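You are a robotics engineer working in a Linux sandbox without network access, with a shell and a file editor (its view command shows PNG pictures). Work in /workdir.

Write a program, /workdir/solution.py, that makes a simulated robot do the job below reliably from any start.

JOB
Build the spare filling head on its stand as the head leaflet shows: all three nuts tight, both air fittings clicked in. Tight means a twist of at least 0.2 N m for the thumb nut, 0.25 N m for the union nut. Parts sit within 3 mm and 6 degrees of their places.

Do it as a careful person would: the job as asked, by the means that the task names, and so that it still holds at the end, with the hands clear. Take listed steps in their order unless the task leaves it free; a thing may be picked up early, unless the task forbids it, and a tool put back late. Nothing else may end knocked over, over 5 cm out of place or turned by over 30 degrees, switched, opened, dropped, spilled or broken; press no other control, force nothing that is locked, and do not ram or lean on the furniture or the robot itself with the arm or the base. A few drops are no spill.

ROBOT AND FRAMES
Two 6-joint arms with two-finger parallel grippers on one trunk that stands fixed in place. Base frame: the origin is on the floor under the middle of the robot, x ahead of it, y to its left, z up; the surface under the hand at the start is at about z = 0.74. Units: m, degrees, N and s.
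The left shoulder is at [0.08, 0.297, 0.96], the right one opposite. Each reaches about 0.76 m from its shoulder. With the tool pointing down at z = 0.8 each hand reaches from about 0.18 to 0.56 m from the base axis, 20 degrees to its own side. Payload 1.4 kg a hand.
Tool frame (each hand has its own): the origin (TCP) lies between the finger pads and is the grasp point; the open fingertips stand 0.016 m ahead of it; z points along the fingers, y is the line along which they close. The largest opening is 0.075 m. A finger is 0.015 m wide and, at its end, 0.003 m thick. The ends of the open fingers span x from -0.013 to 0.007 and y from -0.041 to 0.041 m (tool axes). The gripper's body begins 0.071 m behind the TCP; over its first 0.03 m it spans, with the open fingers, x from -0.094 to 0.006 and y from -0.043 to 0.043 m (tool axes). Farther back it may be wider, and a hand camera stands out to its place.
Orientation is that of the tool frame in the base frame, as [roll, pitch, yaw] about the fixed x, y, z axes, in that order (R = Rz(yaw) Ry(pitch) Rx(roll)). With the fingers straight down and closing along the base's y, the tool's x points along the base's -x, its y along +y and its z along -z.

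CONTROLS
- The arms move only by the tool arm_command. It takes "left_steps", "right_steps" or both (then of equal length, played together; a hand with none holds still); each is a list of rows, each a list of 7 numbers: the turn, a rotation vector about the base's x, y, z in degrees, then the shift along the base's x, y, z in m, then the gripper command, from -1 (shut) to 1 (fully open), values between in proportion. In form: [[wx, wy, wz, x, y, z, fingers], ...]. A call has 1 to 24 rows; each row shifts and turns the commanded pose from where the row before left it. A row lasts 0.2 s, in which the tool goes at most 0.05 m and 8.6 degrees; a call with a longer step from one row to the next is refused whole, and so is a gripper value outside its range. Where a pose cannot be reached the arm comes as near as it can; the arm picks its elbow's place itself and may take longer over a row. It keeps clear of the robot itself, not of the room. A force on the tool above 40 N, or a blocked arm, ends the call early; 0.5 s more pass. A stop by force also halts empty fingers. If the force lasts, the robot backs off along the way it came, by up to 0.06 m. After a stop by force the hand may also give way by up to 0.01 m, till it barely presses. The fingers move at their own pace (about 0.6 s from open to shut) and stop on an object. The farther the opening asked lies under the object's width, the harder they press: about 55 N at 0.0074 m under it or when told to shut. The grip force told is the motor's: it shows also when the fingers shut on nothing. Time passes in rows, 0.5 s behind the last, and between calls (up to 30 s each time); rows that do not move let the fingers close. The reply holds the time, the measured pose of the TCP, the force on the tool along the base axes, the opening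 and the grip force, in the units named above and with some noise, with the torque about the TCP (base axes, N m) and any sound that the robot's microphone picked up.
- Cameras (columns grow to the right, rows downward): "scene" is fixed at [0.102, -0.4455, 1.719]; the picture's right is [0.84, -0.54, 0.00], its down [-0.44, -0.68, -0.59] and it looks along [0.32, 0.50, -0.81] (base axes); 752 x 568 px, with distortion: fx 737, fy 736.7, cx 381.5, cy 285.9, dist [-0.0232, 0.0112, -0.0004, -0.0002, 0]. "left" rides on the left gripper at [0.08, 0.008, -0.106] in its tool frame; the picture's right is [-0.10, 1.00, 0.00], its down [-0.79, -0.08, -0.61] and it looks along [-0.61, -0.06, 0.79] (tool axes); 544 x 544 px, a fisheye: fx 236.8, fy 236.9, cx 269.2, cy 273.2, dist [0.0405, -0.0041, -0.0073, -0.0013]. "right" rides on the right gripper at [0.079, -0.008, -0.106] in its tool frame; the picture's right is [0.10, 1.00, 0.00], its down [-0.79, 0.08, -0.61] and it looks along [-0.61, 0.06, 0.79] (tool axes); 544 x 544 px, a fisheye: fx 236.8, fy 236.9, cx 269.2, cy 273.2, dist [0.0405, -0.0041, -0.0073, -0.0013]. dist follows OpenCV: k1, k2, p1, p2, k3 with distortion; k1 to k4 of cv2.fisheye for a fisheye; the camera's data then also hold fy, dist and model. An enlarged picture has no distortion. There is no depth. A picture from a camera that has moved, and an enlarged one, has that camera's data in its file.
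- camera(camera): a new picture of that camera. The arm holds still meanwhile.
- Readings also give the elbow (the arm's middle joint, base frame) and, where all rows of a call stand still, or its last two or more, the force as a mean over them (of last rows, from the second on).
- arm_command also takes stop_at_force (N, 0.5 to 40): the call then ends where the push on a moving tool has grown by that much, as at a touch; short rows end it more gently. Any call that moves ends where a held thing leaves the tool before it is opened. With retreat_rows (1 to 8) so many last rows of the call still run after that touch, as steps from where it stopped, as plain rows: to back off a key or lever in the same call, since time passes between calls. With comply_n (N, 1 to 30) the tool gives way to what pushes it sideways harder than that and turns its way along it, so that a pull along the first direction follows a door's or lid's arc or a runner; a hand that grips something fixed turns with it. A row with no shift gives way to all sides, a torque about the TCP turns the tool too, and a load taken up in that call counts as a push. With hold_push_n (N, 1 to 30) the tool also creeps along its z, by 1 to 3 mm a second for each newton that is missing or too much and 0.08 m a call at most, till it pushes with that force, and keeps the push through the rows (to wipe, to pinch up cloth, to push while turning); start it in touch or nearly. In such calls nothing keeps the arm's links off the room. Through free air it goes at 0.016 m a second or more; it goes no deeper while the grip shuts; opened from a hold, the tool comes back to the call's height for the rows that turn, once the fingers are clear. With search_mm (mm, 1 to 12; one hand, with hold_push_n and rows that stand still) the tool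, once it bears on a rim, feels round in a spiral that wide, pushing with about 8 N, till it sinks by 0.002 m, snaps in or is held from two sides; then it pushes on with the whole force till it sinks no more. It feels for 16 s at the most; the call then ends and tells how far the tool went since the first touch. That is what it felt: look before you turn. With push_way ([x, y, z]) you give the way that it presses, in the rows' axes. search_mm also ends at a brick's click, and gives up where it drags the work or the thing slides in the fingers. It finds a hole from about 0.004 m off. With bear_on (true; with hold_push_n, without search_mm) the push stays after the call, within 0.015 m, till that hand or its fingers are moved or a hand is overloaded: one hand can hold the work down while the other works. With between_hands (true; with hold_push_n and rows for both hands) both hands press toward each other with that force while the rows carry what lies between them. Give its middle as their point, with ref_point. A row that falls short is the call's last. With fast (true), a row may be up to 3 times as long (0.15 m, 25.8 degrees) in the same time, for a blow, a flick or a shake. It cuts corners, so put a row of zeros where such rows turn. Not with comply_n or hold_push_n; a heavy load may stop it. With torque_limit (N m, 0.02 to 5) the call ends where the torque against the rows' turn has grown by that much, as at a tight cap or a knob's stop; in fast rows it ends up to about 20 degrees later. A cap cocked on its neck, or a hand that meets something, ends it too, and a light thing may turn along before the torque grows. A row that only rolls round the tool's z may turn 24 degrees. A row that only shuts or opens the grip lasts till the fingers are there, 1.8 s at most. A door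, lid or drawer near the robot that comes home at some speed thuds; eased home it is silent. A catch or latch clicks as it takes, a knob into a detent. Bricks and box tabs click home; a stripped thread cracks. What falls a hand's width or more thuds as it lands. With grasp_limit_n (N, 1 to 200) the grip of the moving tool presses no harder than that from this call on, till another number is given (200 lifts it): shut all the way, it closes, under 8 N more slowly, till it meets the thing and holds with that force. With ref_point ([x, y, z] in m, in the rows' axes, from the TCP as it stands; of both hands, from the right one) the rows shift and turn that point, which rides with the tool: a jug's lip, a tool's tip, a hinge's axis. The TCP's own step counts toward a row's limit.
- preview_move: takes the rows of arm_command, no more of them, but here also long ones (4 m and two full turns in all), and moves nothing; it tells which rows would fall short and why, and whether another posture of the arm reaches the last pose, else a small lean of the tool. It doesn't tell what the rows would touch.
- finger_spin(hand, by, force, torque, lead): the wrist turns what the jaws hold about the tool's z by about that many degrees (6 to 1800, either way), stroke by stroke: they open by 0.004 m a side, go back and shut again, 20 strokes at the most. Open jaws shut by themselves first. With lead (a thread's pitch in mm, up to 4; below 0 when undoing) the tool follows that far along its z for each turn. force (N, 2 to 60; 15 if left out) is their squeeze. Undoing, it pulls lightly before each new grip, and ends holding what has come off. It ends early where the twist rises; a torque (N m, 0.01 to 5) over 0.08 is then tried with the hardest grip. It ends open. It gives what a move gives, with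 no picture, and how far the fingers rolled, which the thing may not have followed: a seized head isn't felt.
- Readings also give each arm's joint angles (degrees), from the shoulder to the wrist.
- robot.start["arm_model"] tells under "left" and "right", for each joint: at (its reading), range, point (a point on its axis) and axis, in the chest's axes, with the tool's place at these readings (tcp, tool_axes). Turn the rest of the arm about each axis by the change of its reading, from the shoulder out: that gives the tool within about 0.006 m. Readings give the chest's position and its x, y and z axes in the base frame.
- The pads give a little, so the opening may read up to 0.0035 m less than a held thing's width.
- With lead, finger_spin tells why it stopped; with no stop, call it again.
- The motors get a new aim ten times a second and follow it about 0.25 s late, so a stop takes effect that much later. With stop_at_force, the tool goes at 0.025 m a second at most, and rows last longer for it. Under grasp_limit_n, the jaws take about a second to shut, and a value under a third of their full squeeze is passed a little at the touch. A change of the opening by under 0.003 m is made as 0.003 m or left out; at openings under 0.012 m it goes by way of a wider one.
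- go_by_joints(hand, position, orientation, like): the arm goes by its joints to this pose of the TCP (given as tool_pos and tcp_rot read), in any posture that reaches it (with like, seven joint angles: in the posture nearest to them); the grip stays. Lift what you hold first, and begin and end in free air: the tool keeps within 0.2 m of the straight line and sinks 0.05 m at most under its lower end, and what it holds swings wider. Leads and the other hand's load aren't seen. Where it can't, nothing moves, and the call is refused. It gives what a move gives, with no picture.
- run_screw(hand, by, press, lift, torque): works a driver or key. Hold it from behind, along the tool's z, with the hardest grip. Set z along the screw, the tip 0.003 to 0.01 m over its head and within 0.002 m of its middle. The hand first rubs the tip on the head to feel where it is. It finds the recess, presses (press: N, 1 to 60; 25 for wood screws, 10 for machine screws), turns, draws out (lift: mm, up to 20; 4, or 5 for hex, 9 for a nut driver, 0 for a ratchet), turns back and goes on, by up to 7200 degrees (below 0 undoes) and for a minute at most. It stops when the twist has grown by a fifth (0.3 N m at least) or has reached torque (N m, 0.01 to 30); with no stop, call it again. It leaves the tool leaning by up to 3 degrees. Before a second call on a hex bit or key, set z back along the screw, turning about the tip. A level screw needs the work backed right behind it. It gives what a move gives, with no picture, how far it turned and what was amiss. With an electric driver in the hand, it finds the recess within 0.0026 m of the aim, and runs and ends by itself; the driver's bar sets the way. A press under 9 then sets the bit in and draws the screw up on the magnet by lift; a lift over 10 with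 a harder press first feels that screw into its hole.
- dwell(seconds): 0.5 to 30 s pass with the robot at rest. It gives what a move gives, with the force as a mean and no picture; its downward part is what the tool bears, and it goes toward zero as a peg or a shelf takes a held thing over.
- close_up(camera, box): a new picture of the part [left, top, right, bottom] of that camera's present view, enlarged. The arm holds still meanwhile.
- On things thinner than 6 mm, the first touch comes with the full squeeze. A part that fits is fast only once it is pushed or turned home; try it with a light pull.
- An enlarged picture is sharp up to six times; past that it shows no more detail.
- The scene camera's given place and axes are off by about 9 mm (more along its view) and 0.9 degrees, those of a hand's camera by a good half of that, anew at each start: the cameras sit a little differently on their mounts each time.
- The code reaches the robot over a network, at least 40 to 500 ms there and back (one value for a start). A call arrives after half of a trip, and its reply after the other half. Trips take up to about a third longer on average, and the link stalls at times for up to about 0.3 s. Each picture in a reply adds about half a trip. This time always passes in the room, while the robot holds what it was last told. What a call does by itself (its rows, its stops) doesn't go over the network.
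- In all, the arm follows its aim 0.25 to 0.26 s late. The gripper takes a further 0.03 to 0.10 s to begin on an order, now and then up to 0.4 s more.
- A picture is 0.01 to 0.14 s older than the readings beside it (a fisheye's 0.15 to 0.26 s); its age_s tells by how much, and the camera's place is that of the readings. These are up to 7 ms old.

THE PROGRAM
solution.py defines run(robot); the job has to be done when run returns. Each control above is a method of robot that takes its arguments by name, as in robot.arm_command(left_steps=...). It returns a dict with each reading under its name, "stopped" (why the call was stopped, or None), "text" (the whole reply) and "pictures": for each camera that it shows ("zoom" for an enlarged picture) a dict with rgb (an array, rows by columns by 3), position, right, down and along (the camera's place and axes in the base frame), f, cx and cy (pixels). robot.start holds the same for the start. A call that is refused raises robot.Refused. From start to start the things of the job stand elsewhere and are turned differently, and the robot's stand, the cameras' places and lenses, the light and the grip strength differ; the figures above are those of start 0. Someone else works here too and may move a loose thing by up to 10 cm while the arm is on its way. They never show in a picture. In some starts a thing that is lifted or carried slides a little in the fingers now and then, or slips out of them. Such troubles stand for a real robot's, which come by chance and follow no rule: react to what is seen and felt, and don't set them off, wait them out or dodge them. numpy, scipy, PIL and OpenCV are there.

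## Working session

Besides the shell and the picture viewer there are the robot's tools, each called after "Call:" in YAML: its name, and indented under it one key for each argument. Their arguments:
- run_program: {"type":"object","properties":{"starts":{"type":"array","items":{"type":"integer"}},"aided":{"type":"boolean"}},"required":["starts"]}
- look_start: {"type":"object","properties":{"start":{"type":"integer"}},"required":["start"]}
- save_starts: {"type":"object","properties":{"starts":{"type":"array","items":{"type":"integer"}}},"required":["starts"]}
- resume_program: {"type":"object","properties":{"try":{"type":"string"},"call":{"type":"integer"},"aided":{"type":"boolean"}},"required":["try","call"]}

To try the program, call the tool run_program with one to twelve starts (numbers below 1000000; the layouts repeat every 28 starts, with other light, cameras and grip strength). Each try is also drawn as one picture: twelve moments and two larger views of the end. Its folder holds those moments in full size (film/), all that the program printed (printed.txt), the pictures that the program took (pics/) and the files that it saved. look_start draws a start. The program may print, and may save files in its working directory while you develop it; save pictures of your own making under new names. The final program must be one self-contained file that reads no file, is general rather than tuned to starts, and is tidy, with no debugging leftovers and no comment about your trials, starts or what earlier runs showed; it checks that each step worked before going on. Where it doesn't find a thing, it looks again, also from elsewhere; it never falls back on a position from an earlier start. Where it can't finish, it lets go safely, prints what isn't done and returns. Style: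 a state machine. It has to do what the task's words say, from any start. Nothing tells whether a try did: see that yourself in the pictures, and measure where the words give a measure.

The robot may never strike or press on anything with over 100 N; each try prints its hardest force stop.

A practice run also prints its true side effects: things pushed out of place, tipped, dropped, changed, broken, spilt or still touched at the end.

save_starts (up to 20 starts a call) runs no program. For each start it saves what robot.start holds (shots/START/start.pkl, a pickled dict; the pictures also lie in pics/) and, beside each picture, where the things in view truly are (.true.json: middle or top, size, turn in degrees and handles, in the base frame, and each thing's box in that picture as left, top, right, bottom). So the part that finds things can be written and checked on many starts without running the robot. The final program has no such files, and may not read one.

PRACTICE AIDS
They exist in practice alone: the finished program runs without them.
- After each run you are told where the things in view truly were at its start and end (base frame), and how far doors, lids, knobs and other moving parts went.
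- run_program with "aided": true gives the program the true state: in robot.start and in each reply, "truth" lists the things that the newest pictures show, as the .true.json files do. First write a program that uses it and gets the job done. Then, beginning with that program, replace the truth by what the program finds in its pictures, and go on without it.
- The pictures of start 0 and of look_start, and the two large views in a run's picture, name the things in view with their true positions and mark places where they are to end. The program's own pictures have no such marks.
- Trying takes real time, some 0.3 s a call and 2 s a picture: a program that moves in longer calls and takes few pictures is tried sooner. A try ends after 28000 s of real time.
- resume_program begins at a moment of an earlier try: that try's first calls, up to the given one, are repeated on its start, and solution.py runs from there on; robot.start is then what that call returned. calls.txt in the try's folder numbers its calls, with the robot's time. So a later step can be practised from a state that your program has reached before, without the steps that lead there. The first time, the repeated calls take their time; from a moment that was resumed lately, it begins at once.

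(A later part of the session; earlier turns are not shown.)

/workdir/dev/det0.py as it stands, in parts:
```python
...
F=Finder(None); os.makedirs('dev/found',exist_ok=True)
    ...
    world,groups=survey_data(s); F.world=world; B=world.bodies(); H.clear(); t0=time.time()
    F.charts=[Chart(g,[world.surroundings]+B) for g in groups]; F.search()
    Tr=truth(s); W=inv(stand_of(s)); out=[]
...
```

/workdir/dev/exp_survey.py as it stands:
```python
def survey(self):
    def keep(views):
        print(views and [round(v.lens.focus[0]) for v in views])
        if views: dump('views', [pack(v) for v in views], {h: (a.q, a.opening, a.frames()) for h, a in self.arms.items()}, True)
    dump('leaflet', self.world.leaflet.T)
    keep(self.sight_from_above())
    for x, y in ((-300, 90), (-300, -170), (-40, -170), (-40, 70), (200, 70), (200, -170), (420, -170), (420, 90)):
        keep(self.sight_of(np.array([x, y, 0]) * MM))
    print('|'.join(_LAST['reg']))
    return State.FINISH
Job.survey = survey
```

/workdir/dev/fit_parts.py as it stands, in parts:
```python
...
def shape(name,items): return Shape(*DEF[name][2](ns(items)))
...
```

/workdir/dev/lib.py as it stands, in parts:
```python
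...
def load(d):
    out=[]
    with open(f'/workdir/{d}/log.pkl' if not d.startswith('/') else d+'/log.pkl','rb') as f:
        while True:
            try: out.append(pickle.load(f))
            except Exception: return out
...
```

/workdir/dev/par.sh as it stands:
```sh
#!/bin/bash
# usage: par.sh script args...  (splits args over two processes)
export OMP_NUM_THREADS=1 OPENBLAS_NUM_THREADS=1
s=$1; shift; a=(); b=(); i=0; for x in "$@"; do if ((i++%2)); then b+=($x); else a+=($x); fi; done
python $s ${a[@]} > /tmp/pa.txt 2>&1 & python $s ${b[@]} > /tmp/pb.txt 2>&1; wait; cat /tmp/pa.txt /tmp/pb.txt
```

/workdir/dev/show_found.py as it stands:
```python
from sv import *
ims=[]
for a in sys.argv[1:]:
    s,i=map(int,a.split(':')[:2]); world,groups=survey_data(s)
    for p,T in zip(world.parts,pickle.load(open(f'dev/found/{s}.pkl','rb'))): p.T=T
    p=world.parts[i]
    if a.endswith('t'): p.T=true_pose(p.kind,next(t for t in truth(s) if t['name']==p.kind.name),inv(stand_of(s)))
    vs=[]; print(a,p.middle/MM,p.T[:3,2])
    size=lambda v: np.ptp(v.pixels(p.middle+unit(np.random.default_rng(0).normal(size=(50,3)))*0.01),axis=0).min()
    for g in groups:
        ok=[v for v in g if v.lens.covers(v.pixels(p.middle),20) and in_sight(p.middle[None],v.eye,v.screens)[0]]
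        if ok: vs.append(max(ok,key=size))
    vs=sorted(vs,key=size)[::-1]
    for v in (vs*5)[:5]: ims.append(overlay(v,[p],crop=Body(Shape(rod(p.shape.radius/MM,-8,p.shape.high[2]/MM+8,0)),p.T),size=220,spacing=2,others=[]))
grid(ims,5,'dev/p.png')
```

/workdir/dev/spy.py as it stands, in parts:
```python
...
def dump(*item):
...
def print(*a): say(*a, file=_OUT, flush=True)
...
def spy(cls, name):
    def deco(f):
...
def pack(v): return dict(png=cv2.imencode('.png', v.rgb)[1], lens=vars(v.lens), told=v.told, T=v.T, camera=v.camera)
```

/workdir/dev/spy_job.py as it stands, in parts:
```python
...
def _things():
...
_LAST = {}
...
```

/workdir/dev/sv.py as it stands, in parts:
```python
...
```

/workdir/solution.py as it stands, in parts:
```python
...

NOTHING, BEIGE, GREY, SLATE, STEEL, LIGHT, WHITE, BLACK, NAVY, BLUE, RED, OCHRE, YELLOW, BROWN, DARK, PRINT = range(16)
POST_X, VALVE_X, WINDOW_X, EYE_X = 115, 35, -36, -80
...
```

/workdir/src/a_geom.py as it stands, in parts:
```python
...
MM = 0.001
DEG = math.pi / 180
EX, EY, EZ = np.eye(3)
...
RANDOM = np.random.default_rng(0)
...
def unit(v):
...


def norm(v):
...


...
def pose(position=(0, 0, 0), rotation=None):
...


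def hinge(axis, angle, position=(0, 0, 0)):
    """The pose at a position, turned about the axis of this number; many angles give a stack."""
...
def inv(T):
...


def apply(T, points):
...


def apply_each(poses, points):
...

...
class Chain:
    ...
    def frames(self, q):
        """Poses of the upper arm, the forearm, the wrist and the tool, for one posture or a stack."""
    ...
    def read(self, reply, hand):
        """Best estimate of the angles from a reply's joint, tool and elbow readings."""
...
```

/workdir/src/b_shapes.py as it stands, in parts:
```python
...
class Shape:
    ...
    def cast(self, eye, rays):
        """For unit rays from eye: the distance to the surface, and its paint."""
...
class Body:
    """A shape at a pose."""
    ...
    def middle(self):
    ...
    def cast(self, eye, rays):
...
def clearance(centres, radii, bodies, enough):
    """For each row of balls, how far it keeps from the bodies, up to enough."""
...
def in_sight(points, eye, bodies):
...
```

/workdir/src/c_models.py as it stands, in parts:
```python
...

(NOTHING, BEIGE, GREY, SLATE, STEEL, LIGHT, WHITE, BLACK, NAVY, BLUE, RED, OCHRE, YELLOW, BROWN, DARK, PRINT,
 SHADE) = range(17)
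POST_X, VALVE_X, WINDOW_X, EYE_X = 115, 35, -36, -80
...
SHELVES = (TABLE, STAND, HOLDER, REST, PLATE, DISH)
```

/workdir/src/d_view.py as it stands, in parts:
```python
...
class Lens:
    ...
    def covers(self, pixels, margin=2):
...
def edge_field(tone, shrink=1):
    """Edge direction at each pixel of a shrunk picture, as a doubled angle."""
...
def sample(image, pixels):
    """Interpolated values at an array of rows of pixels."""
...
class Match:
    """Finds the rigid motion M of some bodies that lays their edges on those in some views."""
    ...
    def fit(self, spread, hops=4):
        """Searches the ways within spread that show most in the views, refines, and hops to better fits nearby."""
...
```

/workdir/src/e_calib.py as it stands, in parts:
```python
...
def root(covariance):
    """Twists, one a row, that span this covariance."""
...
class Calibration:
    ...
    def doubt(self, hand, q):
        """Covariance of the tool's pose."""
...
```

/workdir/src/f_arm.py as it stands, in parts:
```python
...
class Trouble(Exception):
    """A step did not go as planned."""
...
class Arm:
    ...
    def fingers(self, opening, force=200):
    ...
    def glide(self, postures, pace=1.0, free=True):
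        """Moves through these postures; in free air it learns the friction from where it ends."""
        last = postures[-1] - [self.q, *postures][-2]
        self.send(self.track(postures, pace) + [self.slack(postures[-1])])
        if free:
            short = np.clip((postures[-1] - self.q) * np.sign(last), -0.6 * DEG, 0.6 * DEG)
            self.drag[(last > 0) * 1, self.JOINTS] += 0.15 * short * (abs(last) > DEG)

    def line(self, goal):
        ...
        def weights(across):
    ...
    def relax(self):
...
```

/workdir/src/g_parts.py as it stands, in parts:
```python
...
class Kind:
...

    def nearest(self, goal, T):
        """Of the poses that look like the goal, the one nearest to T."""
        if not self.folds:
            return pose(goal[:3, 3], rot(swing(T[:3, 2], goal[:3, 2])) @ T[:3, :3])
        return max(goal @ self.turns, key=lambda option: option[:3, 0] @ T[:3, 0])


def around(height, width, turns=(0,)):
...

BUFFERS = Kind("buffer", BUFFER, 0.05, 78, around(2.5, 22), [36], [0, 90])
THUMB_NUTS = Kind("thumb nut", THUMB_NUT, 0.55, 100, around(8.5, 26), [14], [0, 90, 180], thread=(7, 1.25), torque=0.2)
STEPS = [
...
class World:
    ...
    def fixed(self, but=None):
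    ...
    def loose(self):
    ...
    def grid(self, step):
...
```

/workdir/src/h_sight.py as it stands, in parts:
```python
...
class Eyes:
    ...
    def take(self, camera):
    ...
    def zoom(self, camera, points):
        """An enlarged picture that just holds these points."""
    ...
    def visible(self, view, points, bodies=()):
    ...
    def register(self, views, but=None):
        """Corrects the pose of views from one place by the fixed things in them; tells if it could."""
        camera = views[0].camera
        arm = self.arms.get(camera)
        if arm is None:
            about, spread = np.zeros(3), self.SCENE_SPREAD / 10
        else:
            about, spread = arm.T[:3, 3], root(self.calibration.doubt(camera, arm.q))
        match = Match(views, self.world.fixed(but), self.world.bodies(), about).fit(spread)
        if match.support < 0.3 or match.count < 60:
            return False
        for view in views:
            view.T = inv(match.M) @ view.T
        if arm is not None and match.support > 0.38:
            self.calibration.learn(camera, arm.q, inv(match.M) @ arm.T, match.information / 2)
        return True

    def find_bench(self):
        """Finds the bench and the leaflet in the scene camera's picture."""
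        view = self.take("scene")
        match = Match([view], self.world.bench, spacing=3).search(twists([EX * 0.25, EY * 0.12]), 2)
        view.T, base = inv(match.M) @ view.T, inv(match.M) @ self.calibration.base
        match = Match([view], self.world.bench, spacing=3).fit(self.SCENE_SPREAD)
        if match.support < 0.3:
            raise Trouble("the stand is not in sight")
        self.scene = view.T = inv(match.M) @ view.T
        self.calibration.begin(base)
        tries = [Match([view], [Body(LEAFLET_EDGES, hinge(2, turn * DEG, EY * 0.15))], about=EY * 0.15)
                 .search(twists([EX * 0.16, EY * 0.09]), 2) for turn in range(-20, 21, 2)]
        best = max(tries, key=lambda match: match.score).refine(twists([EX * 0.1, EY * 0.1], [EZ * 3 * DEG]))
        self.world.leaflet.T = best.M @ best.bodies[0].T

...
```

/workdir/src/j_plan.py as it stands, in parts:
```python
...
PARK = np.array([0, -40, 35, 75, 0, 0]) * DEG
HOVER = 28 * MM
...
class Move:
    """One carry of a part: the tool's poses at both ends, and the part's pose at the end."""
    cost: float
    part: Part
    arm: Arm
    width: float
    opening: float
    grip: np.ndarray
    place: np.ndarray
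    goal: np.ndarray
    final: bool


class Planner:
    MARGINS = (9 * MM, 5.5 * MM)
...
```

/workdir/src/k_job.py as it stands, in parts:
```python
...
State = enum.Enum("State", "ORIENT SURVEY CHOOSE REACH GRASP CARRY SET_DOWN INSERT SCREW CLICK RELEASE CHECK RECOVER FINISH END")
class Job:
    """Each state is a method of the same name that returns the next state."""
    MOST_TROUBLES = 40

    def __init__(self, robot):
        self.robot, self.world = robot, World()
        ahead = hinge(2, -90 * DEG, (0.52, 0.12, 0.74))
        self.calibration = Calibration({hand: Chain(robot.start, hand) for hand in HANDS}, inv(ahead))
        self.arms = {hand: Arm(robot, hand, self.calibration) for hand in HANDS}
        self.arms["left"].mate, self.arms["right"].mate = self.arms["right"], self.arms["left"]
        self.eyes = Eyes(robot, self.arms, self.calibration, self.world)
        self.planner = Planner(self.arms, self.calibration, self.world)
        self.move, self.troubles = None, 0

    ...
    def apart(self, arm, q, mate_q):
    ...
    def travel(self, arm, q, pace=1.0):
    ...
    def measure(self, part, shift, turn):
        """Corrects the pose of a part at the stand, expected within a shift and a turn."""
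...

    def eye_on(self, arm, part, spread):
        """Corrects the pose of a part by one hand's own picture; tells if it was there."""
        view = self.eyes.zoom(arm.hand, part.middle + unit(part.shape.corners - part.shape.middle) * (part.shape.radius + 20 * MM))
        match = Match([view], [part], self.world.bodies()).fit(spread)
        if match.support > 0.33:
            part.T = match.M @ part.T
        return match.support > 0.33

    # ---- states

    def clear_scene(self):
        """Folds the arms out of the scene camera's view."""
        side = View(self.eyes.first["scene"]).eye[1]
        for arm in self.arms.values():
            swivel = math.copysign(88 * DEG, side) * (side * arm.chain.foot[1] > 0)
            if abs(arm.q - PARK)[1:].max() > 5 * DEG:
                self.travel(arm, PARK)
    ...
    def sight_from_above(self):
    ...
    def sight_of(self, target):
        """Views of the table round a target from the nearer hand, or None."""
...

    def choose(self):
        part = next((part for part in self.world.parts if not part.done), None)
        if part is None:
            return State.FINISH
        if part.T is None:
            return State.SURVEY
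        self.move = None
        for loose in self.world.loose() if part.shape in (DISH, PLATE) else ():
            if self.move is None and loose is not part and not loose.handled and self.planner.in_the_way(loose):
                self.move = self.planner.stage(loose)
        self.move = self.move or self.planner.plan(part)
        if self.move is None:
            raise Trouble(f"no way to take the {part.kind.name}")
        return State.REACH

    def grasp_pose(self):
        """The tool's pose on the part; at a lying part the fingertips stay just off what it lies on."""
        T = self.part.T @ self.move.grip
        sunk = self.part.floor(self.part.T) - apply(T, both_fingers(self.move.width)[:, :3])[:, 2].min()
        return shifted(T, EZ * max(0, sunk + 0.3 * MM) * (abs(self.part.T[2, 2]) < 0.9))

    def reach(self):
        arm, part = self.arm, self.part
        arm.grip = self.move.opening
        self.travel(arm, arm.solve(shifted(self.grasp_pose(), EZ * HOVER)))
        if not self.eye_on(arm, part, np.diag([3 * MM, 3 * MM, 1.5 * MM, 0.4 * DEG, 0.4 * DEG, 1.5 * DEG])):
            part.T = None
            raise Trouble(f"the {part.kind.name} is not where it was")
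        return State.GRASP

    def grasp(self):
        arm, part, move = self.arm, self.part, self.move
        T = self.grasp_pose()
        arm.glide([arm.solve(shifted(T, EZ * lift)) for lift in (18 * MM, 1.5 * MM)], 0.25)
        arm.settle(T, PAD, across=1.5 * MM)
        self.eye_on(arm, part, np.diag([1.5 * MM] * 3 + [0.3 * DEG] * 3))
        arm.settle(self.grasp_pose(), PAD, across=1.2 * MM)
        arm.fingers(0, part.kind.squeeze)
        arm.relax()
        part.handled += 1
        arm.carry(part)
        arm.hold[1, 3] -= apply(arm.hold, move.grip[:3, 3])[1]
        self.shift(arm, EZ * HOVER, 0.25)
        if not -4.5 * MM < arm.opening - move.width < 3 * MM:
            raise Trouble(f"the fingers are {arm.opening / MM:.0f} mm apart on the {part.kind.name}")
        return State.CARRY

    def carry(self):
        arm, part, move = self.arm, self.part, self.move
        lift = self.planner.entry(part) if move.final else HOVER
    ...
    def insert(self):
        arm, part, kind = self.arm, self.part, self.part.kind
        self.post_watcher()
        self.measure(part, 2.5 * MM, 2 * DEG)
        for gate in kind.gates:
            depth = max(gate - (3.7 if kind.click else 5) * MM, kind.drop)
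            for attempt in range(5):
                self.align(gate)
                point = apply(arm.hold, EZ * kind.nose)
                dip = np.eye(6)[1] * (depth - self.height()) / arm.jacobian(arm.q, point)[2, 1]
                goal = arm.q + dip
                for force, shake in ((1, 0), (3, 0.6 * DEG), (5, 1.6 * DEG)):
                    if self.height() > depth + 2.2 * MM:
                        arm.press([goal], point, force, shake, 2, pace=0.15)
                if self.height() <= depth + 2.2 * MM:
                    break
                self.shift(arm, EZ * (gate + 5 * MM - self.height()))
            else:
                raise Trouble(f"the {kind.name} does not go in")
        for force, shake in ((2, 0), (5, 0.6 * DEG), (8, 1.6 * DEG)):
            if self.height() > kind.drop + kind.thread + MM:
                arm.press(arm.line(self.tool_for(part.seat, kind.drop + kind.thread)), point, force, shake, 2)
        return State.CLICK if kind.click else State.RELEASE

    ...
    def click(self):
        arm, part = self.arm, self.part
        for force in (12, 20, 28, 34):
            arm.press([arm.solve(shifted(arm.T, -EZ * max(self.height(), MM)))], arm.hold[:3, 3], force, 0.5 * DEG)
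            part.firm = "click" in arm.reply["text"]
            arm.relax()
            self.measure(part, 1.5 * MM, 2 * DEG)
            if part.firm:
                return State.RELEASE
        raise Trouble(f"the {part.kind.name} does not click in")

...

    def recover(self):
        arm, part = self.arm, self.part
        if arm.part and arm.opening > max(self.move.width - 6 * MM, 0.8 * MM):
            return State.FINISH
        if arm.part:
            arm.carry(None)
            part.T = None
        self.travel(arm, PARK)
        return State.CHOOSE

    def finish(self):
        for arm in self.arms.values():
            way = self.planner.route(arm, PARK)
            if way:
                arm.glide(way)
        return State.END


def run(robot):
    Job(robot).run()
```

```bash
cd /workdir && cat > src/i_find.py <<'EOF'


# --------------------------------------------------------------------------
# Finding the loose parts, however they lie
# --------------------------------------------------------------------------

class Palette:
    """How likely each colour is on each paint. Colours are lightness, redness and blueness against the table's."""
    MEANS_AND_SPREADS = {
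        NOTHING: (-0.4, 0, 0.05, 0.6, 0.1, 0.2), BEIGE: (-0.05, 0, 0, 0.2, 0.016, 0.02),
        GREY: (-0.27, -0.04, 0.12, 0.2, 0.018, 0.025), SLATE: (-0.1, -0.07, 0.17, 0.25, 0.016, 0.02),
        STEEL: (-0.22, -0.03, 0.09, 0.3, 0.024, 0.055), LIGHT: (0.03, -0.052, 0.145, 0.3, 0.02, 0.045),
        WHITE: (0.28, -0.054, 0.146, 0.26, 0.018, 0.03), BLACK: (-0.95, -0.047, 0.14, 0.26, 0.022, 0.04),
        NAVY: (-0.62, -0.19, 0.385, 0.2, 0.045, 0.03), BLUE: (-0.32, -0.26, 0.355, 0.23, 0.05, 0.03),
        RED: (-0.45, 0.39, -0.17, 0.22, 0.05, 0.035), OCHRE: (-0.57, 0.09, -0.39, 0.24, 0.018, 0.04),
        YELLOW: (-0.22, 0.04, -0.44, 0.23, 0.018, 0.035), BROWN: (-0.63, 0.056, -0.06, 0.23, 0.026, 0.04),
        DARK: (-0.85, -0.04, 0.12, 0.35, 0.025, 0.05), PRINT: (0.1, -0.04, 0.116, 0.35, 0.022, 0.04)}
    SHADE = (-0.6, -0.01, 0.04, 0.25, 0.02, 0.03)
    OPPONENTS = np.float32([[1 / 3, 1 / 3, 1 / 3], [1, -1, 0], [-0.5, -0.5, 1]])
    LOW, STEP, BINS = np.float32([-1.7, -0.5, -0.5]), np.float32([0.15, 0.0125, 0.0125]), (19, 81, 81)

    def __init__(self):
        colours = self.LOW + self.STEP * np.indices(self.BINS).reshape(3, -1).T

        def density(row):
            return (1 + (((colours - row[:3]) / row[3:]) ** 2).sum(1) / 5) ** -4 / np.prod(row[3:])

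        self.likelihood = np.float32([density(row) for _, row in sorted(self.MEANS_AND_SPREADS.items())])
        self.likelihood[BEIGE] += 0.3 * density(self.SHADE)

    def codes(self, tone):
        colour = cv2.transform(tone, self.OPPONENTS)
        colour[..., 1:] /= np.sqrt(1 + (colour[..., 1:2] ** 2 + colour[..., 2:] ** 2) / 0.5 ** 2)
        bins = np.rint((colour - self.LOW) / self.STEP).astype(np.int16)
        return np.ravel_multi_index(np.moveaxis(bins, -1, 0), self.BINS, mode="clip").astype(np.int32)

    def evidence(self, codes, paints, known):
        """From -1 to 1: do these paints explain some colours better than the known ones? Steel mirrors the table."""
        painted, plain = self.likelihood[paints, codes], self.likelihood[known, codes] + 8
        evidence = (painted - plain) / (painted + plain)
        evidence = np.where(paints == STEEL, np.minimum(0.35 + evidence / 2, painted / 100), evidence)
        return np.where(known == NOTHING, np.minimum(evidence, 0.2), evidence)


class Chart:
    """The views from one place, projected from there onto the table's plane."""
    STEP, CORNER, SIZE = 1.25 * MM, (-560 * MM, -320 * MM), (976, 592)

    def __init__(self, views, bodies, palette):
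        self.eye, self.palette = views[0].eye.astype(np.float32), palette
        points = self.points()
        self.cover, self.paint = np.zeros(points.shape[:2], np.float32), np.zeros(points.shape[:2], np.uint8)
        self.add([*bodies, *views[0].screens])
        tone, detail = None, np.zeros(points.shape[:2], np.float32)
        for view in views:
            pixels = view.pixels(points).astype(np.float32)
            down, right = np.gradient(pixels, axis=(0, 1))
            fine = np.sqrt(abs(right[..., 0] * down[..., 1] - right[..., 1] * down[..., 0])) * view.lens.covers(pixels, 4)
            layer = sample(view.tone, cv2.resize(pixels, self.SIZE))
            tone, better = layer if tone is None else tone, fine > detail
            if better.any():
                layer += np.median((tone[::2, ::2] - layer[::2, ::2])[better][::7], 0)
                cv2.copyTo(layer, cv2.resize(better.astype(np.uint8), self.SIZE), tone)
            detail = np.maximum(detail, fine)
        self.weight = np.clip(cv2.erode(detail, np.ones((3, 3))) - 0.7, 0, 1)
        bare = (self.paint == BEIGE) & (self.weight > 0)
        self.codes = palette.codes(tone - np.median(tone[::2, ::2][bare | ~bare.any()], 0))
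        self.edges = [cv2.GaussianBlur(edge_field(tone, shrink), (0, 0), 0.6) for shrink in (1, 2)]

    def points(self):
        """The table's points under every second pixel."""
        xs, ys = (low + (np.arange(0, size, 2) + 0.5) * self.STEP for low, size in zip(self.CORNER, self.SIZE))
        return np.stack([*np.meshgrid(xs, ys), np.zeros((len(ys), len(xs)))], -1)

    def add(self, bodies):
        """Notes what these bodies hide, and the paint that they show."""
        rays = unit(self.points() - self.eye)
        depth, paint, _ = (found.reshape(self.cover.shape) for found in cast(bodies, self.eye, rays.reshape(-1, 3)))
        height = self.eye[2] + depth * rays[..., 2]
        first = height > self.cover - 0.1 * MM
        self.cover[first], self.paint[first] = height[first], paint[first]

    def locate(self, x, y, z):
        """For some points: their pixels, their indices in the whole and in the halved chart, and how well they are seen."""
        stretch = self.eye[2] / np.maximum(self.eye[2] - z, 0.02)
        pixels = [np.clip((eye - low + (along - eye) * stretch) / self.STEP, 0, size - 1)
                  for along, eye, low, size in zip((x, y), self.eye, self.CORNER, self.SIZE)]
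        columns, rows = ((along + 0.5).astype(np.int32) for along in pixels)
        cells = (rows >> 1) * self.cover.shape[1] + (columns >> 1)
        return pixels, rows * self.SIZE[0] + columns, cells, self.weight.take(cells) * (self.cover.take(cells) < z + 3 * MM)

    def paints_agree(self, points, paints):
        _, spots, cells, weight = self.locate(*points)
        return self.palette.evidence(self.codes.take(spots), paints, self.paint.take(cells)), weight

    def edges_agree(self, points, along, rough):
        pixels, _, _, weight = self.locate(*points)
        x, y = (along[k] * (points[2] - self.eye[2]) - (points[k] - self.eye[k]) * along[2] for k in (0, 1))
        field = cv2.remap(self.edges[rough], *[(p + 0.5) / (1 + rough) - 0.5 for p in pixels], cv2.INTER_LINEAR)
        return (field[..., 0] * (y * y - x * x) - field[..., 1] * 2 * x * y) / (x * x + y * y + 1e-12), weight


class Template:
    """Edge and paint samples of a kind of part, as seen from all round."""
    COUNT = 64

    def __init__(self, kind):
        self.kind, shape = kind, kind.shape
        share = (np.arange(120 if kind.folds else 18) + 0.5) / (120 if kind.folds else 18)
        polar, turn = (np.arccos(1 - 2 * share), np.arange(120) * 2.39996) if kind.folds else (share * math.pi, 0)
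        self.looks = np.stack([np.sin(polar) * np.cos(turn), np.sin(polar) * np.sin(turn), np.cos(polar)], 1)
        edges, spots, paints = [], [], []
        for look in self.looks:
            eye = shape.middle + 0.45 * look
            rows = shape.edges(eye, shape.radius / 12)
            rows = rows[in_sight(rows[:, :3], eye, [Body(shape, pose())])]
            length = np.linalg.norm(np.cross(rows[:, 3:], look), axis=1).cumsum()
            edges.append(rows[np.searchsorted(length, np.linspace(0, length[-1], self.COUNT, endpoint=False))].T)
            rays = unit(RANDOM.uniform(shape.low, shape.high, (12 * self.COUNT, 3)) - eye)
            depth, paint = shape.cast(eye, rays)
            met = np.resize(np.flatnonzero(np.isfinite(depth)), self.COUNT)
            spots.append((eye + rays[met] * depth[met, None]).T)
            paints.append(paint[met])
        self.edges, self.spots, self.paints = np.float32(edges), np.float32(spots), np.array(paints)
        self.paint = np.bincount(self.paints.ravel(), np.where(np.isin(self.paints, (STEEL, DARK)), 1, 3).ravel()).argmax()

    def agreement(self, chart, poses, rough):
        """For each pose, the sums of how well edges and paints agree with a chart, and of their weights."""
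        some = slice(None, None, 3 if rough else 1)
        look = np.einsum("pij,pi->pj", poses[:, :3, :3], chart.eye - poses[:, :3, 3]) - self.kind.shape.middle
        if not self.kind.folds:
            poses = poses @ hinge(2, np.arctan2(look[:, 1], look[:, 0]))
            look[:, 0] = np.hypot(look[:, 0], look[:, 1])
        nearest = (look @ self.looks.T).argmax(1)
        R, shift, rows = np.float32(poses[:, :3, :3]), np.float32(poses[:, :3, 3:]), self.edges[nearest, :, some]
        points, along, spots = (np.ascontiguousarray(array.swapaxes(0, 1)) for array in (
            R @ rows[:, :3] + shift, R @ rows[:, 3:], R @ self.spots[nearest, :, some] + shift))
        edge, edge_weight = chart.edges_agree(points, along, rough)
        paint, paint_weight = chart.paints_agree(spots, self.paints[nearest, some])
        return np.stack([edge * edge_weight, paint * paint_weight, edge_weight, paint_weight]).mean(2)

    def marks(self, charts, poses, rough=False):
        sums, middles = np.zeros((4, len(poses))), apply_each(poses, self.kind.shape.middle[None])[:, 0]
        for chart in charts:
            near = np.flatnonzero(chart.weight.take(chart.locate(*middles.T)[2]) > 0.2)
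            for batch in np.array_split(near, 1 + len(near) // 1000) if len(near) else ():
                sums[:, batch] += self.agreement(chart, poses[batch], rough)
        return sums[:2] / (sums[2:] + 0.3)

    def scores(self, charts, poses, rough=False):
        return np.array([1, 0.4]) @ self.marks(charts, poses, rough)


class Finder:
    """Searches charts for the parts whose places are unknown."""
    SURE, LIKELY, LEAST = 0.62, 0.5, 0.38

    def __init__(self, world):
        self.world, self.palette, self.template = world, Palette(), functools.cache(Template)
        self.charts, self.refuted = [], []

    def chart(self, views):
        self.charts.append(Chart(views, [self.world.surroundings, *self.world.bodies()], self.palette))

    def levels(self, cells):
        """Heights of the known surfaces over some cells: under the carrier plate's level, and on it."""
        eye = EZ * 100
        rays = unit(cells - eye)
        for floor, roof in ((-MM, 0.05), (0.095, 0.105)):
            bodies = [body for body in self.world.bodies() if body.shape in SHELVES and body.middle[2] < roof]
            height = eye[2] + cast(bodies, eye, rays.reshape(-1, 3))[0].reshape(rays.shape[:-1]) * rays[..., 2]
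            yield np.where((floor < height) & (height < roof), height, -1)

    def places(self, step, paint, height, around):
        """Points on the known surfaces near which the charts show this paint at this height."""
        cells, places = self.world.grid(step), []
        for level in self.levels(cells):
            points, shown, seen = cells + EZ * level[..., None], 0, 0
            for chart in self.charts:
                evidence, weight = chart.paints_agree(np.moveaxis(points + EZ * height, -1, 0), paint)
                shown, seen = shown + weight * (evidence > 0.15), seen + weight
            near = ndimage.maximum_filter(shown > 0.45 * seen + 0.1, 1 + 2 * int(around / step))
            places.append(points[near & (level > -1)])
        return np.vstack(places)

    def seeds(self, kind, rest):
        """The most promising poses of a kind of part that rests in this way, from a coarse grid."""
        step, upright, template = max(3 * MM, kind.shape.radius / 14), abs(rest[2, 2]) > 0.99, self.template(kind)
        size, poses, scores = np.ptp(apply(rest, kind.points), axis=0), [], []
        places = self.places(step, template.paint, 0.8 * size[2], size[:2].min() / (2 if upright else 4))
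        period = 360 / (kind.folds or 360) if upright else 360
        for turn in np.arange(0, period, 15 if kind.shape.radius < 0.1 else 10):
            tried = np.tile(hinge(2, turn * DEG) @ rest, (len(places), 1, 1))
            tried[:, :3, 3] += places
            score = template.scores(self.charts, tried, True)
            best = np.argsort(-score)[:60]
            poses, scores = poses + list(tried[best]), scores + list(score[best])
        poses, scores, chosen = np.reshape(poses, (-1, 4, 4)), np.array(scores), []
        while len(chosen) < 16 and np.isfinite(scores).any():
            chosen.append(scores.argmax())
            scores[kind.apart(poses, poses[chosen[-1]]) < 2.5 * step] = -np.inf
        return poses[chosen]

    def climb(self, kind, poses, size, free):
        """Improves poses by random steps of about this size: along the table, or in all ways if free."""
        template, count = self.template(kind), 16
        scale = np.array([1, 1, 0.6 * free, *np.array([free, free, 1]) * 1.3 / kind.shape.radius])
        for share in np.geomspace(size, 0.4 * MM, 14 if free else 9):
            steps = RANDOM.normal(size=(len(poses) * count, 6)) * scale * share
            steps[::count] = 0
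            tried = np.repeat(poses, count, 0)
            middles = apply_each(tried, kind.shape.middle[None])[:, 0] + steps[:, :3]
            tried[:, :3, :3] = Rotation.from_rotvec(steps[:, 3:]).as_matrix() @ tried[:, :3, :3]
            tried[:, :3, 3] = middles - tried[:, :3, :3] @ kind.shape.middle
            scores = template.scores(self.charts, tried).reshape(-1, count)
            poses = tried[np.arange(len(poses)) * count + scores.argmax(1)]
        order = np.argsort(-scores.max(1))
        return poses[order], scores.max(1)[order]

    def best(self, kind, seeds):
        """The pose near these seeds that agrees best with the charts and is not within anything, and its score."""
        if not len(seeds):
            return None, 0
        poses, scores = self.climb(kind, seeds, max(2.5 * MM, kind.shape.radius / 14), False)
        leaning, gains = self.climb(kind, poses[:8], 2.5 * MM, True)
        poses, scores = np.concatenate([poses, leaning]), np.concatenate([scores, gains - 0.06])
        for refuted_kind, T in self.refuted:
            scores[(kind.apart(poses, T) < 8 * MM) & (refuted_kind is kind)] -= 0.08
        for index in np.argsort(-scores):
            points = apply(poses[index], kind.points)
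            if clearance(points[None], np.zeros(len(points)), self.world.bodies(), MM)[0] > -3 * MM:
                return poses[index], scores[index]
        return None, 0

    def accept(self, part, T):
        part.T = T
        for chart in self.charts:
            chart.add([part])

    def search(self):
        """Places the missing parts that the charts show: the plain cases and the large parts first."""
        parts = sorted(self.world.parts, key=lambda part: -part.shape.radius)
        for thorough, part in itertools.product((False, True), parts):
            kind = part.kind
            if part.T is None and (thorough or not (kind.click or self.template(kind).paint == STEEL)):
                seeds = [self.seeds(kind, kind.rests[0])]
                T, score = self.best(kind, seeds[0])
                if thorough and score < self.LIKELY:
                    T, score = self.best(kind, np.concatenate(seeds + [self.seeds(kind, rest) for rest in kind.rests[1:]]))
                if score > (self.LEAST if thorough else self.SURE):
                    self.accept(part, T)
EOF
python - <<'EOF'
p='/workdir/src/c_models.py'; s=open(p).read()
s=s.replace("(NOTHING, BEIGE, GREY, SLATE, STEEL, LIGHT, WHITE, BLACK, NAVY, BLUE, RED, OCHRE, YELLOW, BROWN, DARK, PRINT,\n SHADE) = range(17)","NOTHING, BEIGE, GREY, SLATE, STEEL, LIGHT, WHITE, BLACK, NAVY, BLUE, RED, OCHRE, YELLOW, BROWN, DARK, PRINT = range(16)")
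open(p,'w').write(s)
p='/workdir/src/g_parts.py'; s=open(p).read()
s=s.replace('''    def nearest(self, goal, T):''','''    def apart(self, poses, T):
        """How far the part's ends lie from where they are at pose T, for each of some poses."""
        ends = self.shape.corners[[0, -1]] * (1 if self.folds else EZ)
        return np.linalg.norm(apply_each(poses, ends) - apply(T, ends), axis=2).max(1)

    def nearest(self, goal, T):''')
s=s.replace("[14], [0, 90, 180], thread","[14], [0, 54, 90, 180], thread")
open(p,'w').write(s)
p='/workdir/dev/det0.py'; s=open(p).read()
s=s.replace("F.charts=[Chart(g,[world.surroundings]+B) for g in groups]","F.charts=[]; [F.chart(g) for g in groups]")
open(p,'w').write(s)
EOF
dev/par.sh dev/det0.py 1 2 3 4 5 7 9 11 12 15 16 18
```

```text
1 14s buffer 87|dish 101|plate 82|thumb 92|body 51|liner 85|stem 62|gasket 92|spring 60|cylinder 76|union 62|eye 67|gripper 63|black 56(37,48,d-1)|blue 53 
3 17s buffer 86|dish 100|plate 82|thumb 89|body 50|liner 91|stem 56|gasket 91|spring 57|cylinder 76|union 57|eye 76|gripper 69|black 50(34,40,d-1)|blue 62 
5 14s buffer 87|dish 96|plate 82|thumb 77|body 58|liner 75|stem 60|gasket 90|spring 55|cylinder 79|union 59|eye 67|gripper 50|black 51(28,56,d-1)|blue 63 
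9 12s buffer 80|dish 96|plate 85|thumb 90|body 56|liner 83|stem 58|gasket 93|spring 55|cylinder 68|union 55|eye 61|gripper 62|black 51(34,58,d-1)|blue 68 
12 18s buffer 86|dish 96|plate 84|thumb 86|body 55|liner 81|stem 53|gasket 91|spring 51|cylinder 77|union 59|eye 70|gripper 67|black 46(25,52,d-1)|blue 62 
16 12s buffer 84|dish 102|plate 81|thumb 91|body 53|liner 90|stem 57|gasket 97|spring 57|cylinder 75|union 57|eye 65|gripper 63|black 51(32,46,d-1)|blue 65 
2 17s buffer 84|dish 91|plate 82|thumb 83|body 56|liner 71|stem 56|gasket 90|spring 53(54,13,d757)|cylinder 76|union 52|eye 60|gripper 44(40,10,d1)|black 52(36,40,d-1)|blue 63 
4 13s buffer 82|dish 96|plate 86|thumb 88|body 56|liner 95|stem 56|gasket 90|spring 59|cylinder 73|union 57|eye 61|gripper 61|black 55(35,47,d-1)|blue 64 
7 12s buffer 84|dish 96|plate 86|thumb 90|body 58|liner 81|stem 47|gasket 92|spring 60|cylinder 74|union 63|eye 64|gripper 64|black 56(40,39,d-1)|blue 60 
11 18s buffer 83|dish 94|plate 86|thumb 86|body 55|liner 85|stem 56|gasket 93|spring 57|cylinder 75|union 62|eye 61|gripper 61|black 56(31,62,d-1)|blue 68 
15 16s buffer 88|dish 87|plate 82|thumb 87|body 52|liner 83|stem 54|gasket 88|spring 51(51,15,d580)|cylinder 75|union 60|eye 68|gripper 58|black 53(31,54,d-1)|blue 62 
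18 16s buffer 80|dish 97|plate 88|thumb 77|body 52|liner 79|stem 49|gasket 92|spring 54|cylinder 72|union 64|eye 62|gripper 61|black 51(32,48,d-1)|blue 66 
```

```bash
cd /workdir && python dev/show_found.py 2:10 15:10 2:14 18:15 11:15 9:15; python - <<'EOF'
import pickle,numpy as np
for s in (1,2,3,4,5,7,9,11,12,15,16,18):
    L=pickle.load(open(f'/workdir/dev/found/{s}.pkl','rb')); print(s,[((T[:3,3]*1000).round().tolist(),T[:3,2].round(2).tolist()) for T in L[15:]])
EOF
```

```text
2:10 [-294.82   34.35    8.78] [0.01 0.02 1.  ]
15:10 [-294.9    33.59    9.44] [0.03 0.04 1.  ]
2:14 [-113.16  -70.22   40.  ] [0. 0. 1.]
18:15 [-74.73  78.67   6.96] [ 0.98 -0.21 -0.02]
11:15 [-177.78  -39.11    6.96] [-0.12 -0.99 -0.02]
9:15 [-181.39 -220.64    4.09] [ 0.88 -0.43  0.2 ]
1 [([-277.0, 112.0, 7.0], [0.6, -0.8, -0.02]), ([-74.0, -21.0, 16.0], [-0.12, 0.99, -0.02])]
2 [([53.0, 23.0, 15.0], [-0.96, -0.28, -0.02]), ([35.0, -7.0, 16.0], [-1.0, -0.0, -0.02])]
3 [([-61.0, 18.0, 15.0], [0.5, 0.87, -0.02]), ([38.0, -110.0, 8.0], [0.35, 0.94, -0.02])]
4 [([-289.0, 128.0, 7.0], [-1.0, -0.02, -0.02]), ([-180.0, 69.0, 8.0], [0.99, -0.11, -0.02])]
5 [([-162.0, -43.0, 7.0], [-1.0, -0.05, -0.02]), ([-310.0, 114.0, 8.0], [-0.81, -0.59, -0.02])]
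7 [([-80.0, 18.0, 15.0], [0.93, -0.36, -0.02]), ([-235.0, -44.0, -0.0], [0.0, 0.0, 1.0])]
9 [([-195.0, -214.0, 1.0], [0.88, -0.43, 0.2]), ([-122.0, -95.0, 8.0], [0.97, -0.24, -0.02])]
11 [([-176.0, -24.0, 7.0], [-0.12, -0.99, -0.02]), ([-77.0, -5.0, 16.0], [0.95, -0.33, -0.02])]
12 [([-174.0, -157.0, 7.0], [0.18, 0.98, -0.02]), ([12.0, -13.0, 16.0], [0.98, 0.2, -0.02])]
15 [([-117.0, -76.0, 7.0], [0.86, 0.51, -0.02]), ([-360.0, -31.0, 8.0], [-0.97, 0.24, -0.02])]
16 [([-413.0, -64.0, 7.0], [0.82, 0.57, -0.02]), ([24.0, -85.0, 8.0], [0.75, -0.66, -0.02])]
18 [([-90.0, 82.0, 7.0], [0.98, -0.21, -0.02]), ([-11.0, -74.0, 8.0], [0.96, -0.28, -0.02])]
```

View /workdir/dev/p.png

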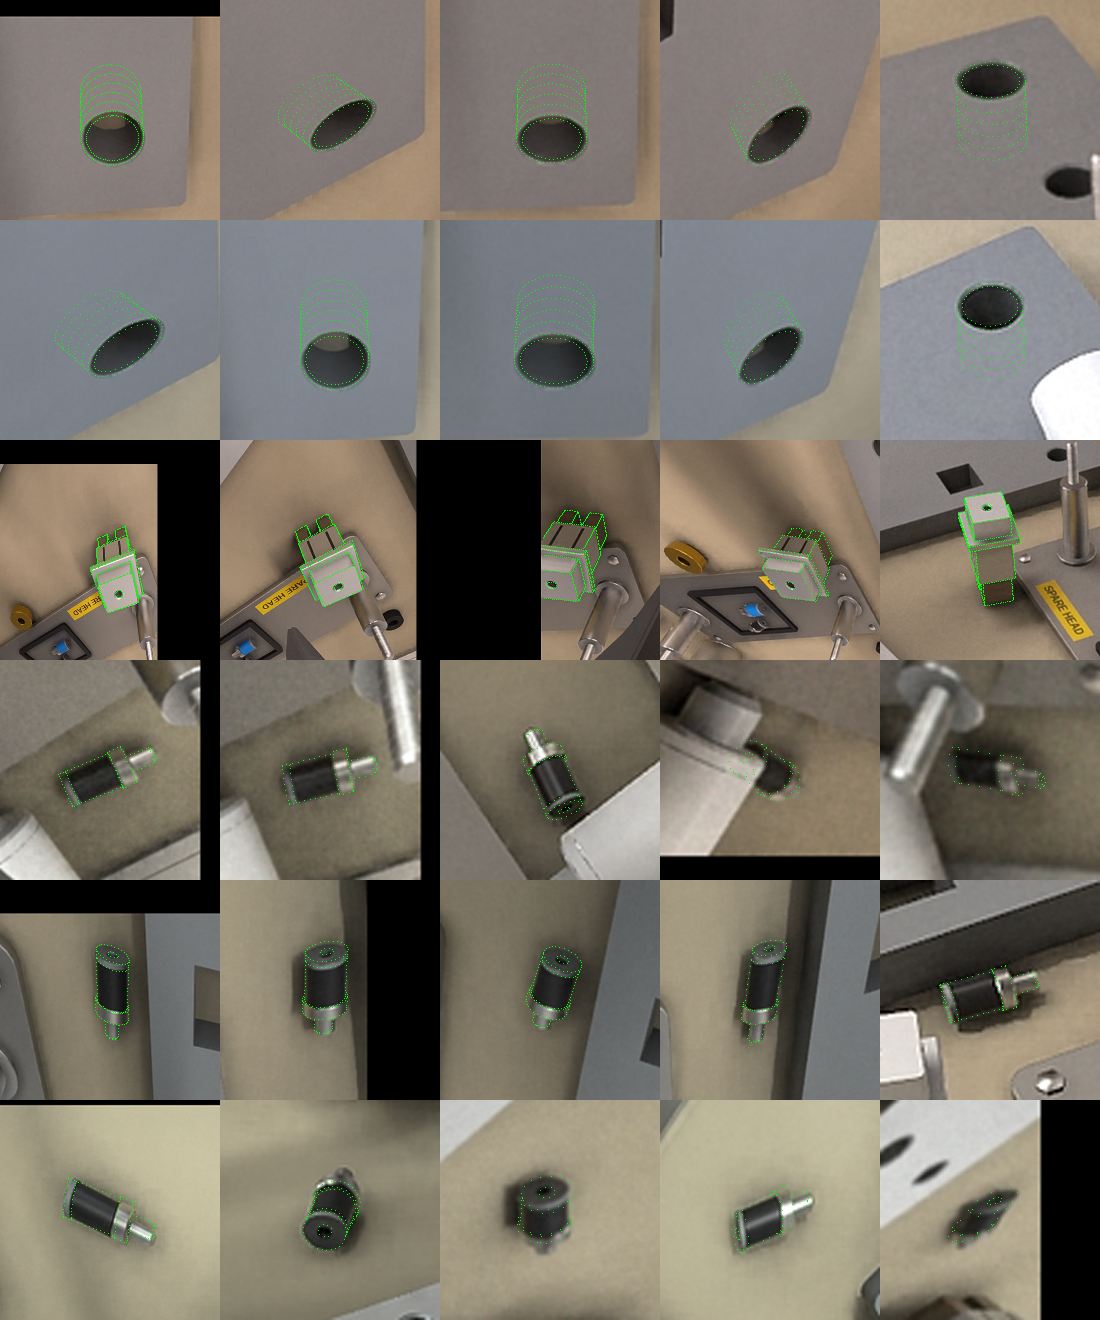

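```bash
cd /workdir && python - <<'EOF'
p='src/i_find.py'; s=open(p).read()
old=s[s.index("    def marks(self"):s.index("    def scores(self")]
new='''    def marks(self, charts, poses, rough=False):
        """For each pose: how well edges agree, how well paints agree, and in how many charts' worth it shows."""
        sums, middles = np.zeros((4, len(poses))), apply_each(poses, self.kind.shape.middle[None])[:, 0]
        weights = np.array([chart.weight.take(chart.locate(*middles.T)[2]) for chart in charts])
        for chart, weight in zip(charts, weights):
            near = np.flatnonzero(weight > 0.2)
            for batch in np.array_split(near, 1 + len(near) // 1000) if len(near) else ():
                sums[:, batch] += self.agreement(chart, poses[batch], rough)
        return np.vstack([sums[:2] / (0.8 * sums[2:] + 0.17 * weights.sum(0) + 0.25), sums[2]])

'''
s=s.replace(old,new).replace("np.array([1, 0.4]) @","np.array([1, 0.4, 0]) @")
s=s.replace('''            scores = template.scores(self.charts, tried).reshape(-1, count)
''','''            if free:
                tried[:, 2, 3] = np.maximum(tried[:, 2, 3], -(tried[:, 2, :3] @ kind.points.T).min(1))
            scores = template.scores(self.charts, tried).reshape(-1, count)
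''')
old=s[s.index("    def search(self):"):]
new='''    def search(self, former):
        """Places the missing parts, the plain cases and the large parts first; former poses serve as hints."""
        parts = sorted(self.world.parts, key=lambda part: -part.shape.radius)
        for thorough, part in itertools.product((False, True), parts):
            kind = part.kind
            if part.T is None and (thorough or not (kind.click or self.template(kind).paint == STEEL)):
                seeds = [*self.seeds(kind, kind.rests[0]), *[T for was, T in former.items() if was.kind is kind]]
                T, score = self.best(kind, np.array(seeds))
                if thorough and score < self.LIKELY:
                    T, score = self.best(kind, np.array(seeds + [T for rest in kind.rests[1:] for T in self.seeds(kind, rest)]))
                if score > (self.LEAST if thorough else self.SURE):
                    self.accept(part, T)

    def gone(self, part):
        """Tells if the charts show a part's place well, and the part is not there."""
        shown = self.template(part.kind).marks(self.charts, part.T[None])[2, 0]
        return shown > 0.5 and self.climb(part.kind, part.T[None], 1.5 * MM, False)[1][0] < 0.12
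'''
s=s.replace(old,new)
open(p,'w').write(s)
p='dev/det0.py'; s=open(p).read()
s=s.replace("F.search()","F.search({})")
open(p,'w').write(s)
EOF
dev/par.sh dev/det0.py 1 2 3 4 5 7 9 11 12 15 16 18 | sed 's/buffer.*|body/body/'
```

```text
Traceback (most recent call last):
  File "/workdir/dev/det0.py", line 1, in <module>
    from paints import *
  File "/workdir/dev/paints.py", line 1, in <module>
    from sv import *
  File "/workdir/dev/sv.py", line 1, in <module>
    from fake import *
  File "/workdir/dev/fake.py", line 1, in <module>
    from lib import *
  File "/workdir/dev/lib.py", line 26, in <module>
    if os.path.exists('/workdir/dev/p.png'): os.remove('/workdir/dev/p.png')
                                             ~~~~~~~~~^^^^^^^^^^^^^^^^^^^^^^
FileNotFoundError: [Errno 2] No such file or directory: '/workdir/dev/p.png'
2 15s body 56|liner 73|stem 57|gasket 91|spring 51|cylinder 76|union 51|eye 58|gripper 47|black 53(36,42,d-1)|blue 65 
4 11s body 58|liner 98|stem 58|gasket 92|spring 62|cylinder 74|union 60|eye 59|gripper 64|black 55(37,43,d-1)|blue 63 
7 12s body 59|liner 83|stem 47|gasket 95|spring 62|cylinder 76|union 67|eye 68|gripper 65|black 58(42,41,d-1)|blue 62 
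11 16s body 57|liner 86|stem 57|gasket 98|spring 59|cylinder 77|union 64|eye 62|gripper 62|black 59(31,68,d-1)|blue 68 
15 15s body 52|liner 83|stem 56|gasket 93|spring 50(28,55,d3)|cylinder 76|union 65|eye 65|gripper 55|black 54(32,54,d-1)|blue 64 
18 12s body 53|liner 77|stem 53|gasket 95|spring 56|cylinder 68|union 69|eye 67|gripper 63|black 52(34,46,d-1)|blue 71 
```

```bash
cd /workdir && sed -i "s#^if os.path.exists('/workdir/dev/p.png'): os.remove('/workdir/dev/p.png')#__import__('pathlib').Path('/workdir/dev/p.png').unlink(missing_ok=True)#" dev/lib.py && python - <<'EOF'
def edit(p,*pairs):
    s=open(p).read()
    for a,b in pairs:
        if isinstance(a,tuple): a=s[s.index(a[0]):s.index(a[1],s.index(a[0])) if a[1] else None]
        assert s.count(a)==1,(p,a[:60],s.count(a)); s=s.replace(a,b)
    open(p,'w').write(s)
import inspect
open('dev/ed.py','w').write('''def edit(p,*pairs):
    s=open(p).read()
    for a,b in pairs:
        if isinstance(a,tuple): a=s[s.index(a[0]):s.index(a[1],s.index(a[0])+1) if a[1] else None]
        assert s.count(a)==1,(p,a[:60],s.count(a)); s=s.replace(a,b)
    open(p,'w').write(s)
''')
edit('src/i_find.py',('''    def chart(self, views):
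        self.charts.append(Chart(views, [self.world.surroundings, *self.world.bodies()], self.palette))
''','''    def chart(self, views):
        self.charts.append(Chart(views, [self.world.surroundings, self.world.leaflet, *self.world.fixed()], self.palette))
'''),
(("    def gone(self, part):",None),'''    def gone(self, views):
        """The loose parts whose places these views show well, and empty."""
        self.charts, gone = [], []
        for view in views:
            self.chart([view])
        charts = self.charts
        for part in self.world.loose():
            points = apply(part.T, part.kind.points)
            self.charts = [chart for chart in charts if chart.locate(*points.T)[3].mean() > 0.45
                           and in_sight(points, chart.eye, [p for p in self.world.loose() if p is not part]).mean() > 0.8]
            if self.charts and self.climb(part.kind, part.T[None], 2 * MM, False)[1][0] < 0.1:
                gone.append(part)
        self.charts = []
        return gone
'''))
edit('src/h_sight.py',
('''        if arm is None:
            about, spread = np.zeros(3), self.SCENE_SPREAD / 10
        else:
            about, spread = arm.T[:3, 3], root(self.calibration.doubt(camera, arm.q))
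        match = Match(views, self.world.fixed(but), self.world.bodies(), about).fit(spread)
''','''        if arm is None:
            about, spread = np.zeros(3), self.SCENE_SPREAD / (10 if but else 2)
        else:
            about, spread = arm.T[:3, 3], root(self.calibration.doubt(camera, arm.q)) * (1 if but else 2)
        match = Match(views, self.world.fixed(but), self.world.bodies(), about).fit(spread, 2 if but else 8)
'''),
("spacing=3).fit(self.SCENE_SPREAD)","spacing=3).fit(1.5 * self.SCENE_SPREAD, 25)"))
edit('src/k_job.py',
('''    MOST_TROUBLES = 40
''','''    MOST_TROUBLES = 40
    LOOKOUTS = np.array([(-300, 90, 0), (-300, -170, 0), (-40, -170, 0), (-40, 70, 0),
                         (200, 70, 0), (200, -170, 0), (420, -170, 0), (420, 90, 0)]) * MM
'''),
(("    def eye_on(self","    # ---- states"),'''    def eye_on(self, arm, part, spread):
        """Corrects the pose of a part by one hand's own picture; tells if it may well be there."""
        if self.eyes.visible(self.eyes.view(arm.hand), apply(part.T, part.kind.points), self.world.bodies(part)).mean() < 0.4:
            return True
        view = self.eyes.zoom(arm.hand, part.middle + unit(part.shape.corners - part.shape.middle) * (part.shape.radius + 20 * MM))
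        match = Match([view], [part], self.world.bodies()).fit(spread)
        if match.support > 0.3:
            part.T = match.M @ part.T
        return match.support > 0.3

'''),
('''    def choose(self):''','''    def survey(self):
        """Finds all loose parts anew; if one is missing, it looks again from other places."""
        former, self.finder.charts = {part: part.T for part in self.world.loose()}, []
        for scatter in (0, 70 * MM):
            for target in (None, *self.LOOKOUTS + scatter * RANDOM.uniform(-1, 1, self.LOOKOUTS.shape) * [1, 1, 0]):
                views = self.sight_from_above() if target is None else self.sight_of(target)
                if views:
                    self.finder.chart(views)
            for part in () if scatter else former:
                part.T = None
            for chart in self.finder.charts:
                chart.add(self.world.loose())
            self.finder.search(former)
            if all(part.T is not None for part in self.world.parts):
                break
        self.finder.charts = []
        return State.CHOOSE

    def choose(self):'''),
('''        if part.T is None:
            return State.SURVEY
''','''        if part.T is None:
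            self.troubles += 8
            raise Trouble(f"the {part.kind.name} is not to be found")
'''),
(("        if not self.eye_on(arm, part, np.diag([3 * MM","        return State.GRASP"),'''        views = [self.eyes.take(arm.hand), self.eyes.take("scene")]
        self.eyes.register(views[:1])
        for moved in self.finder.gone(views):
            raise Trouble(f"the {moved.kind.name} has been moved")
        if not self.eye_on(arm, part, np.diag([3 * MM, 3 * MM, 1.5 * MM, 0.4 * DEG, 0.4 * DEG, 1.5 * DEG])):
            self.finder.refuted.append((part.kind, part.T))
            raise Trouble(f"the {part.kind.name} is not where it seemed to be")
'''),
(("        arm.fingers(0, part.kind.squeeze)","        return State.CARRY"),'''        arm.fingers(0, part.kind.squeeze)
        arm.relax()
        part.handled += 1
        if not self.holding():
            raise Trouble(f"the fingers are {arm.opening / MM:.0f} mm apart on the {part.kind.name}")
        move.origin = part.T
        arm.carry(part)
        arm.hold[1, 3] -= apply(arm.hold, move.grip[:3, 3])[1]
        self.shift(arm, EZ * HOVER, 0.25)
        if not self.holding():
            raise Trouble(f"the {part.kind.name} did not come along")
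'''),
('''    def grasp_pose(self):''','''    def holding(self):
        return max(self.move.width - 5.5 * MM, 0.8 * MM) < self.arm.opening < self.move.width + 3 * MM

    def grasp_pose(self):'''),
("self.measure(part, 2.5 * MM, 2 * DEG)","self.measure(part, 3.2 * MM, 2 * DEG)"),
('''part.firm = "click" in arm.reply["text"]''','''part.firm = "click" in (arm.reply.get("heard") or "")'''),
(("    def recover(self):","    def finish(self):"),'''    def recover(self):
        """With the part still in hand, tries again or puts it back; else frees the hand and surveys the bench."""
        if self.move is None:
            return State.SURVEY
        arm, part, move = self.arm, self.part, self.move
        move.setbacks += 1
        if arm.part and self.holding() and move.setbacks < 4:
            if move.setbacks > 1:
                move.goal, move.place, move.final = move.origin, move.origin @ inv(arm.hold), False
            return State.CARRY
        if arm.part:
            arm.carry(None)
            part.T = None
        if arm.grip == 0:
            arm.fingers(move.opening)
        self.move = None
        self.travel(arm, PARK, 0.5)
        return State.SURVEY

'''))
edit('src/j_plan.py',("    final: bool\n","    final: bool\n    origin: np.ndarray = None\n    setbacks: int = 0\n"))
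edit('src/g_parts.py',('around(2.5, 22), [36], [0, 90])','around(2.5, 22), [36], [0, 90], squeeze=20)'))
EOF
cat > dev/exp2.py <<'EOF'
@spy(Job, 'check')
def _(orig, self):
    try: return orig(self)
    except Trouble as t:
        print('IGNORED', t); p = self.part; p.seated, p.done = True, p.firm
        return State.CHOOSE if p.firm else State.SCREW
    finally: print('SEATED', [t for t in _things() if t['name'] == self.part.kind.name])
Job.MOST_TROUBLES = 6
EOF
cat >> dev/spy_job.py <<'EOF'
@spy(Finder, 'accept')
def _(orig, self, part, T):
    sc = self.template(part.kind).scores(self.charts, T[None])[0]; orig(self, part, T)
    _LAST.setdefault('acc', []).append('%s %d %s%s' % (part.kind.name.split()[-1], sc * 100, (part.middle / MM).round().astype(int).tolist(), '' if T[2, 2] > .995 else T[:3, 2].round(2).tolist()))
@spy(Finder, 'search')
def _(orig, self, *a):
    _LAST['acc'] = []; orig(self, *a); print('  reg', '|'.join(_LAST['reg'][-9:])); print('  found', len(self.charts), ' | '.join(_LAST['acc']), 'MISSING', [p.kind.name for p in self.world.parts if p.T is None])
@spy(Finder, 'chart')
def _(orig, self, views):
    orig(self, views)
    if len(views) > 1: dump('chart', [pack(v) for v in views], {h: (a.q, a.opening, a.frames()) for h, a in _LAST['job'].arms.items()}, _CALLS[0])
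EOF
dev/mk.sh dev/exp2.py
```

```text
(no output)
```

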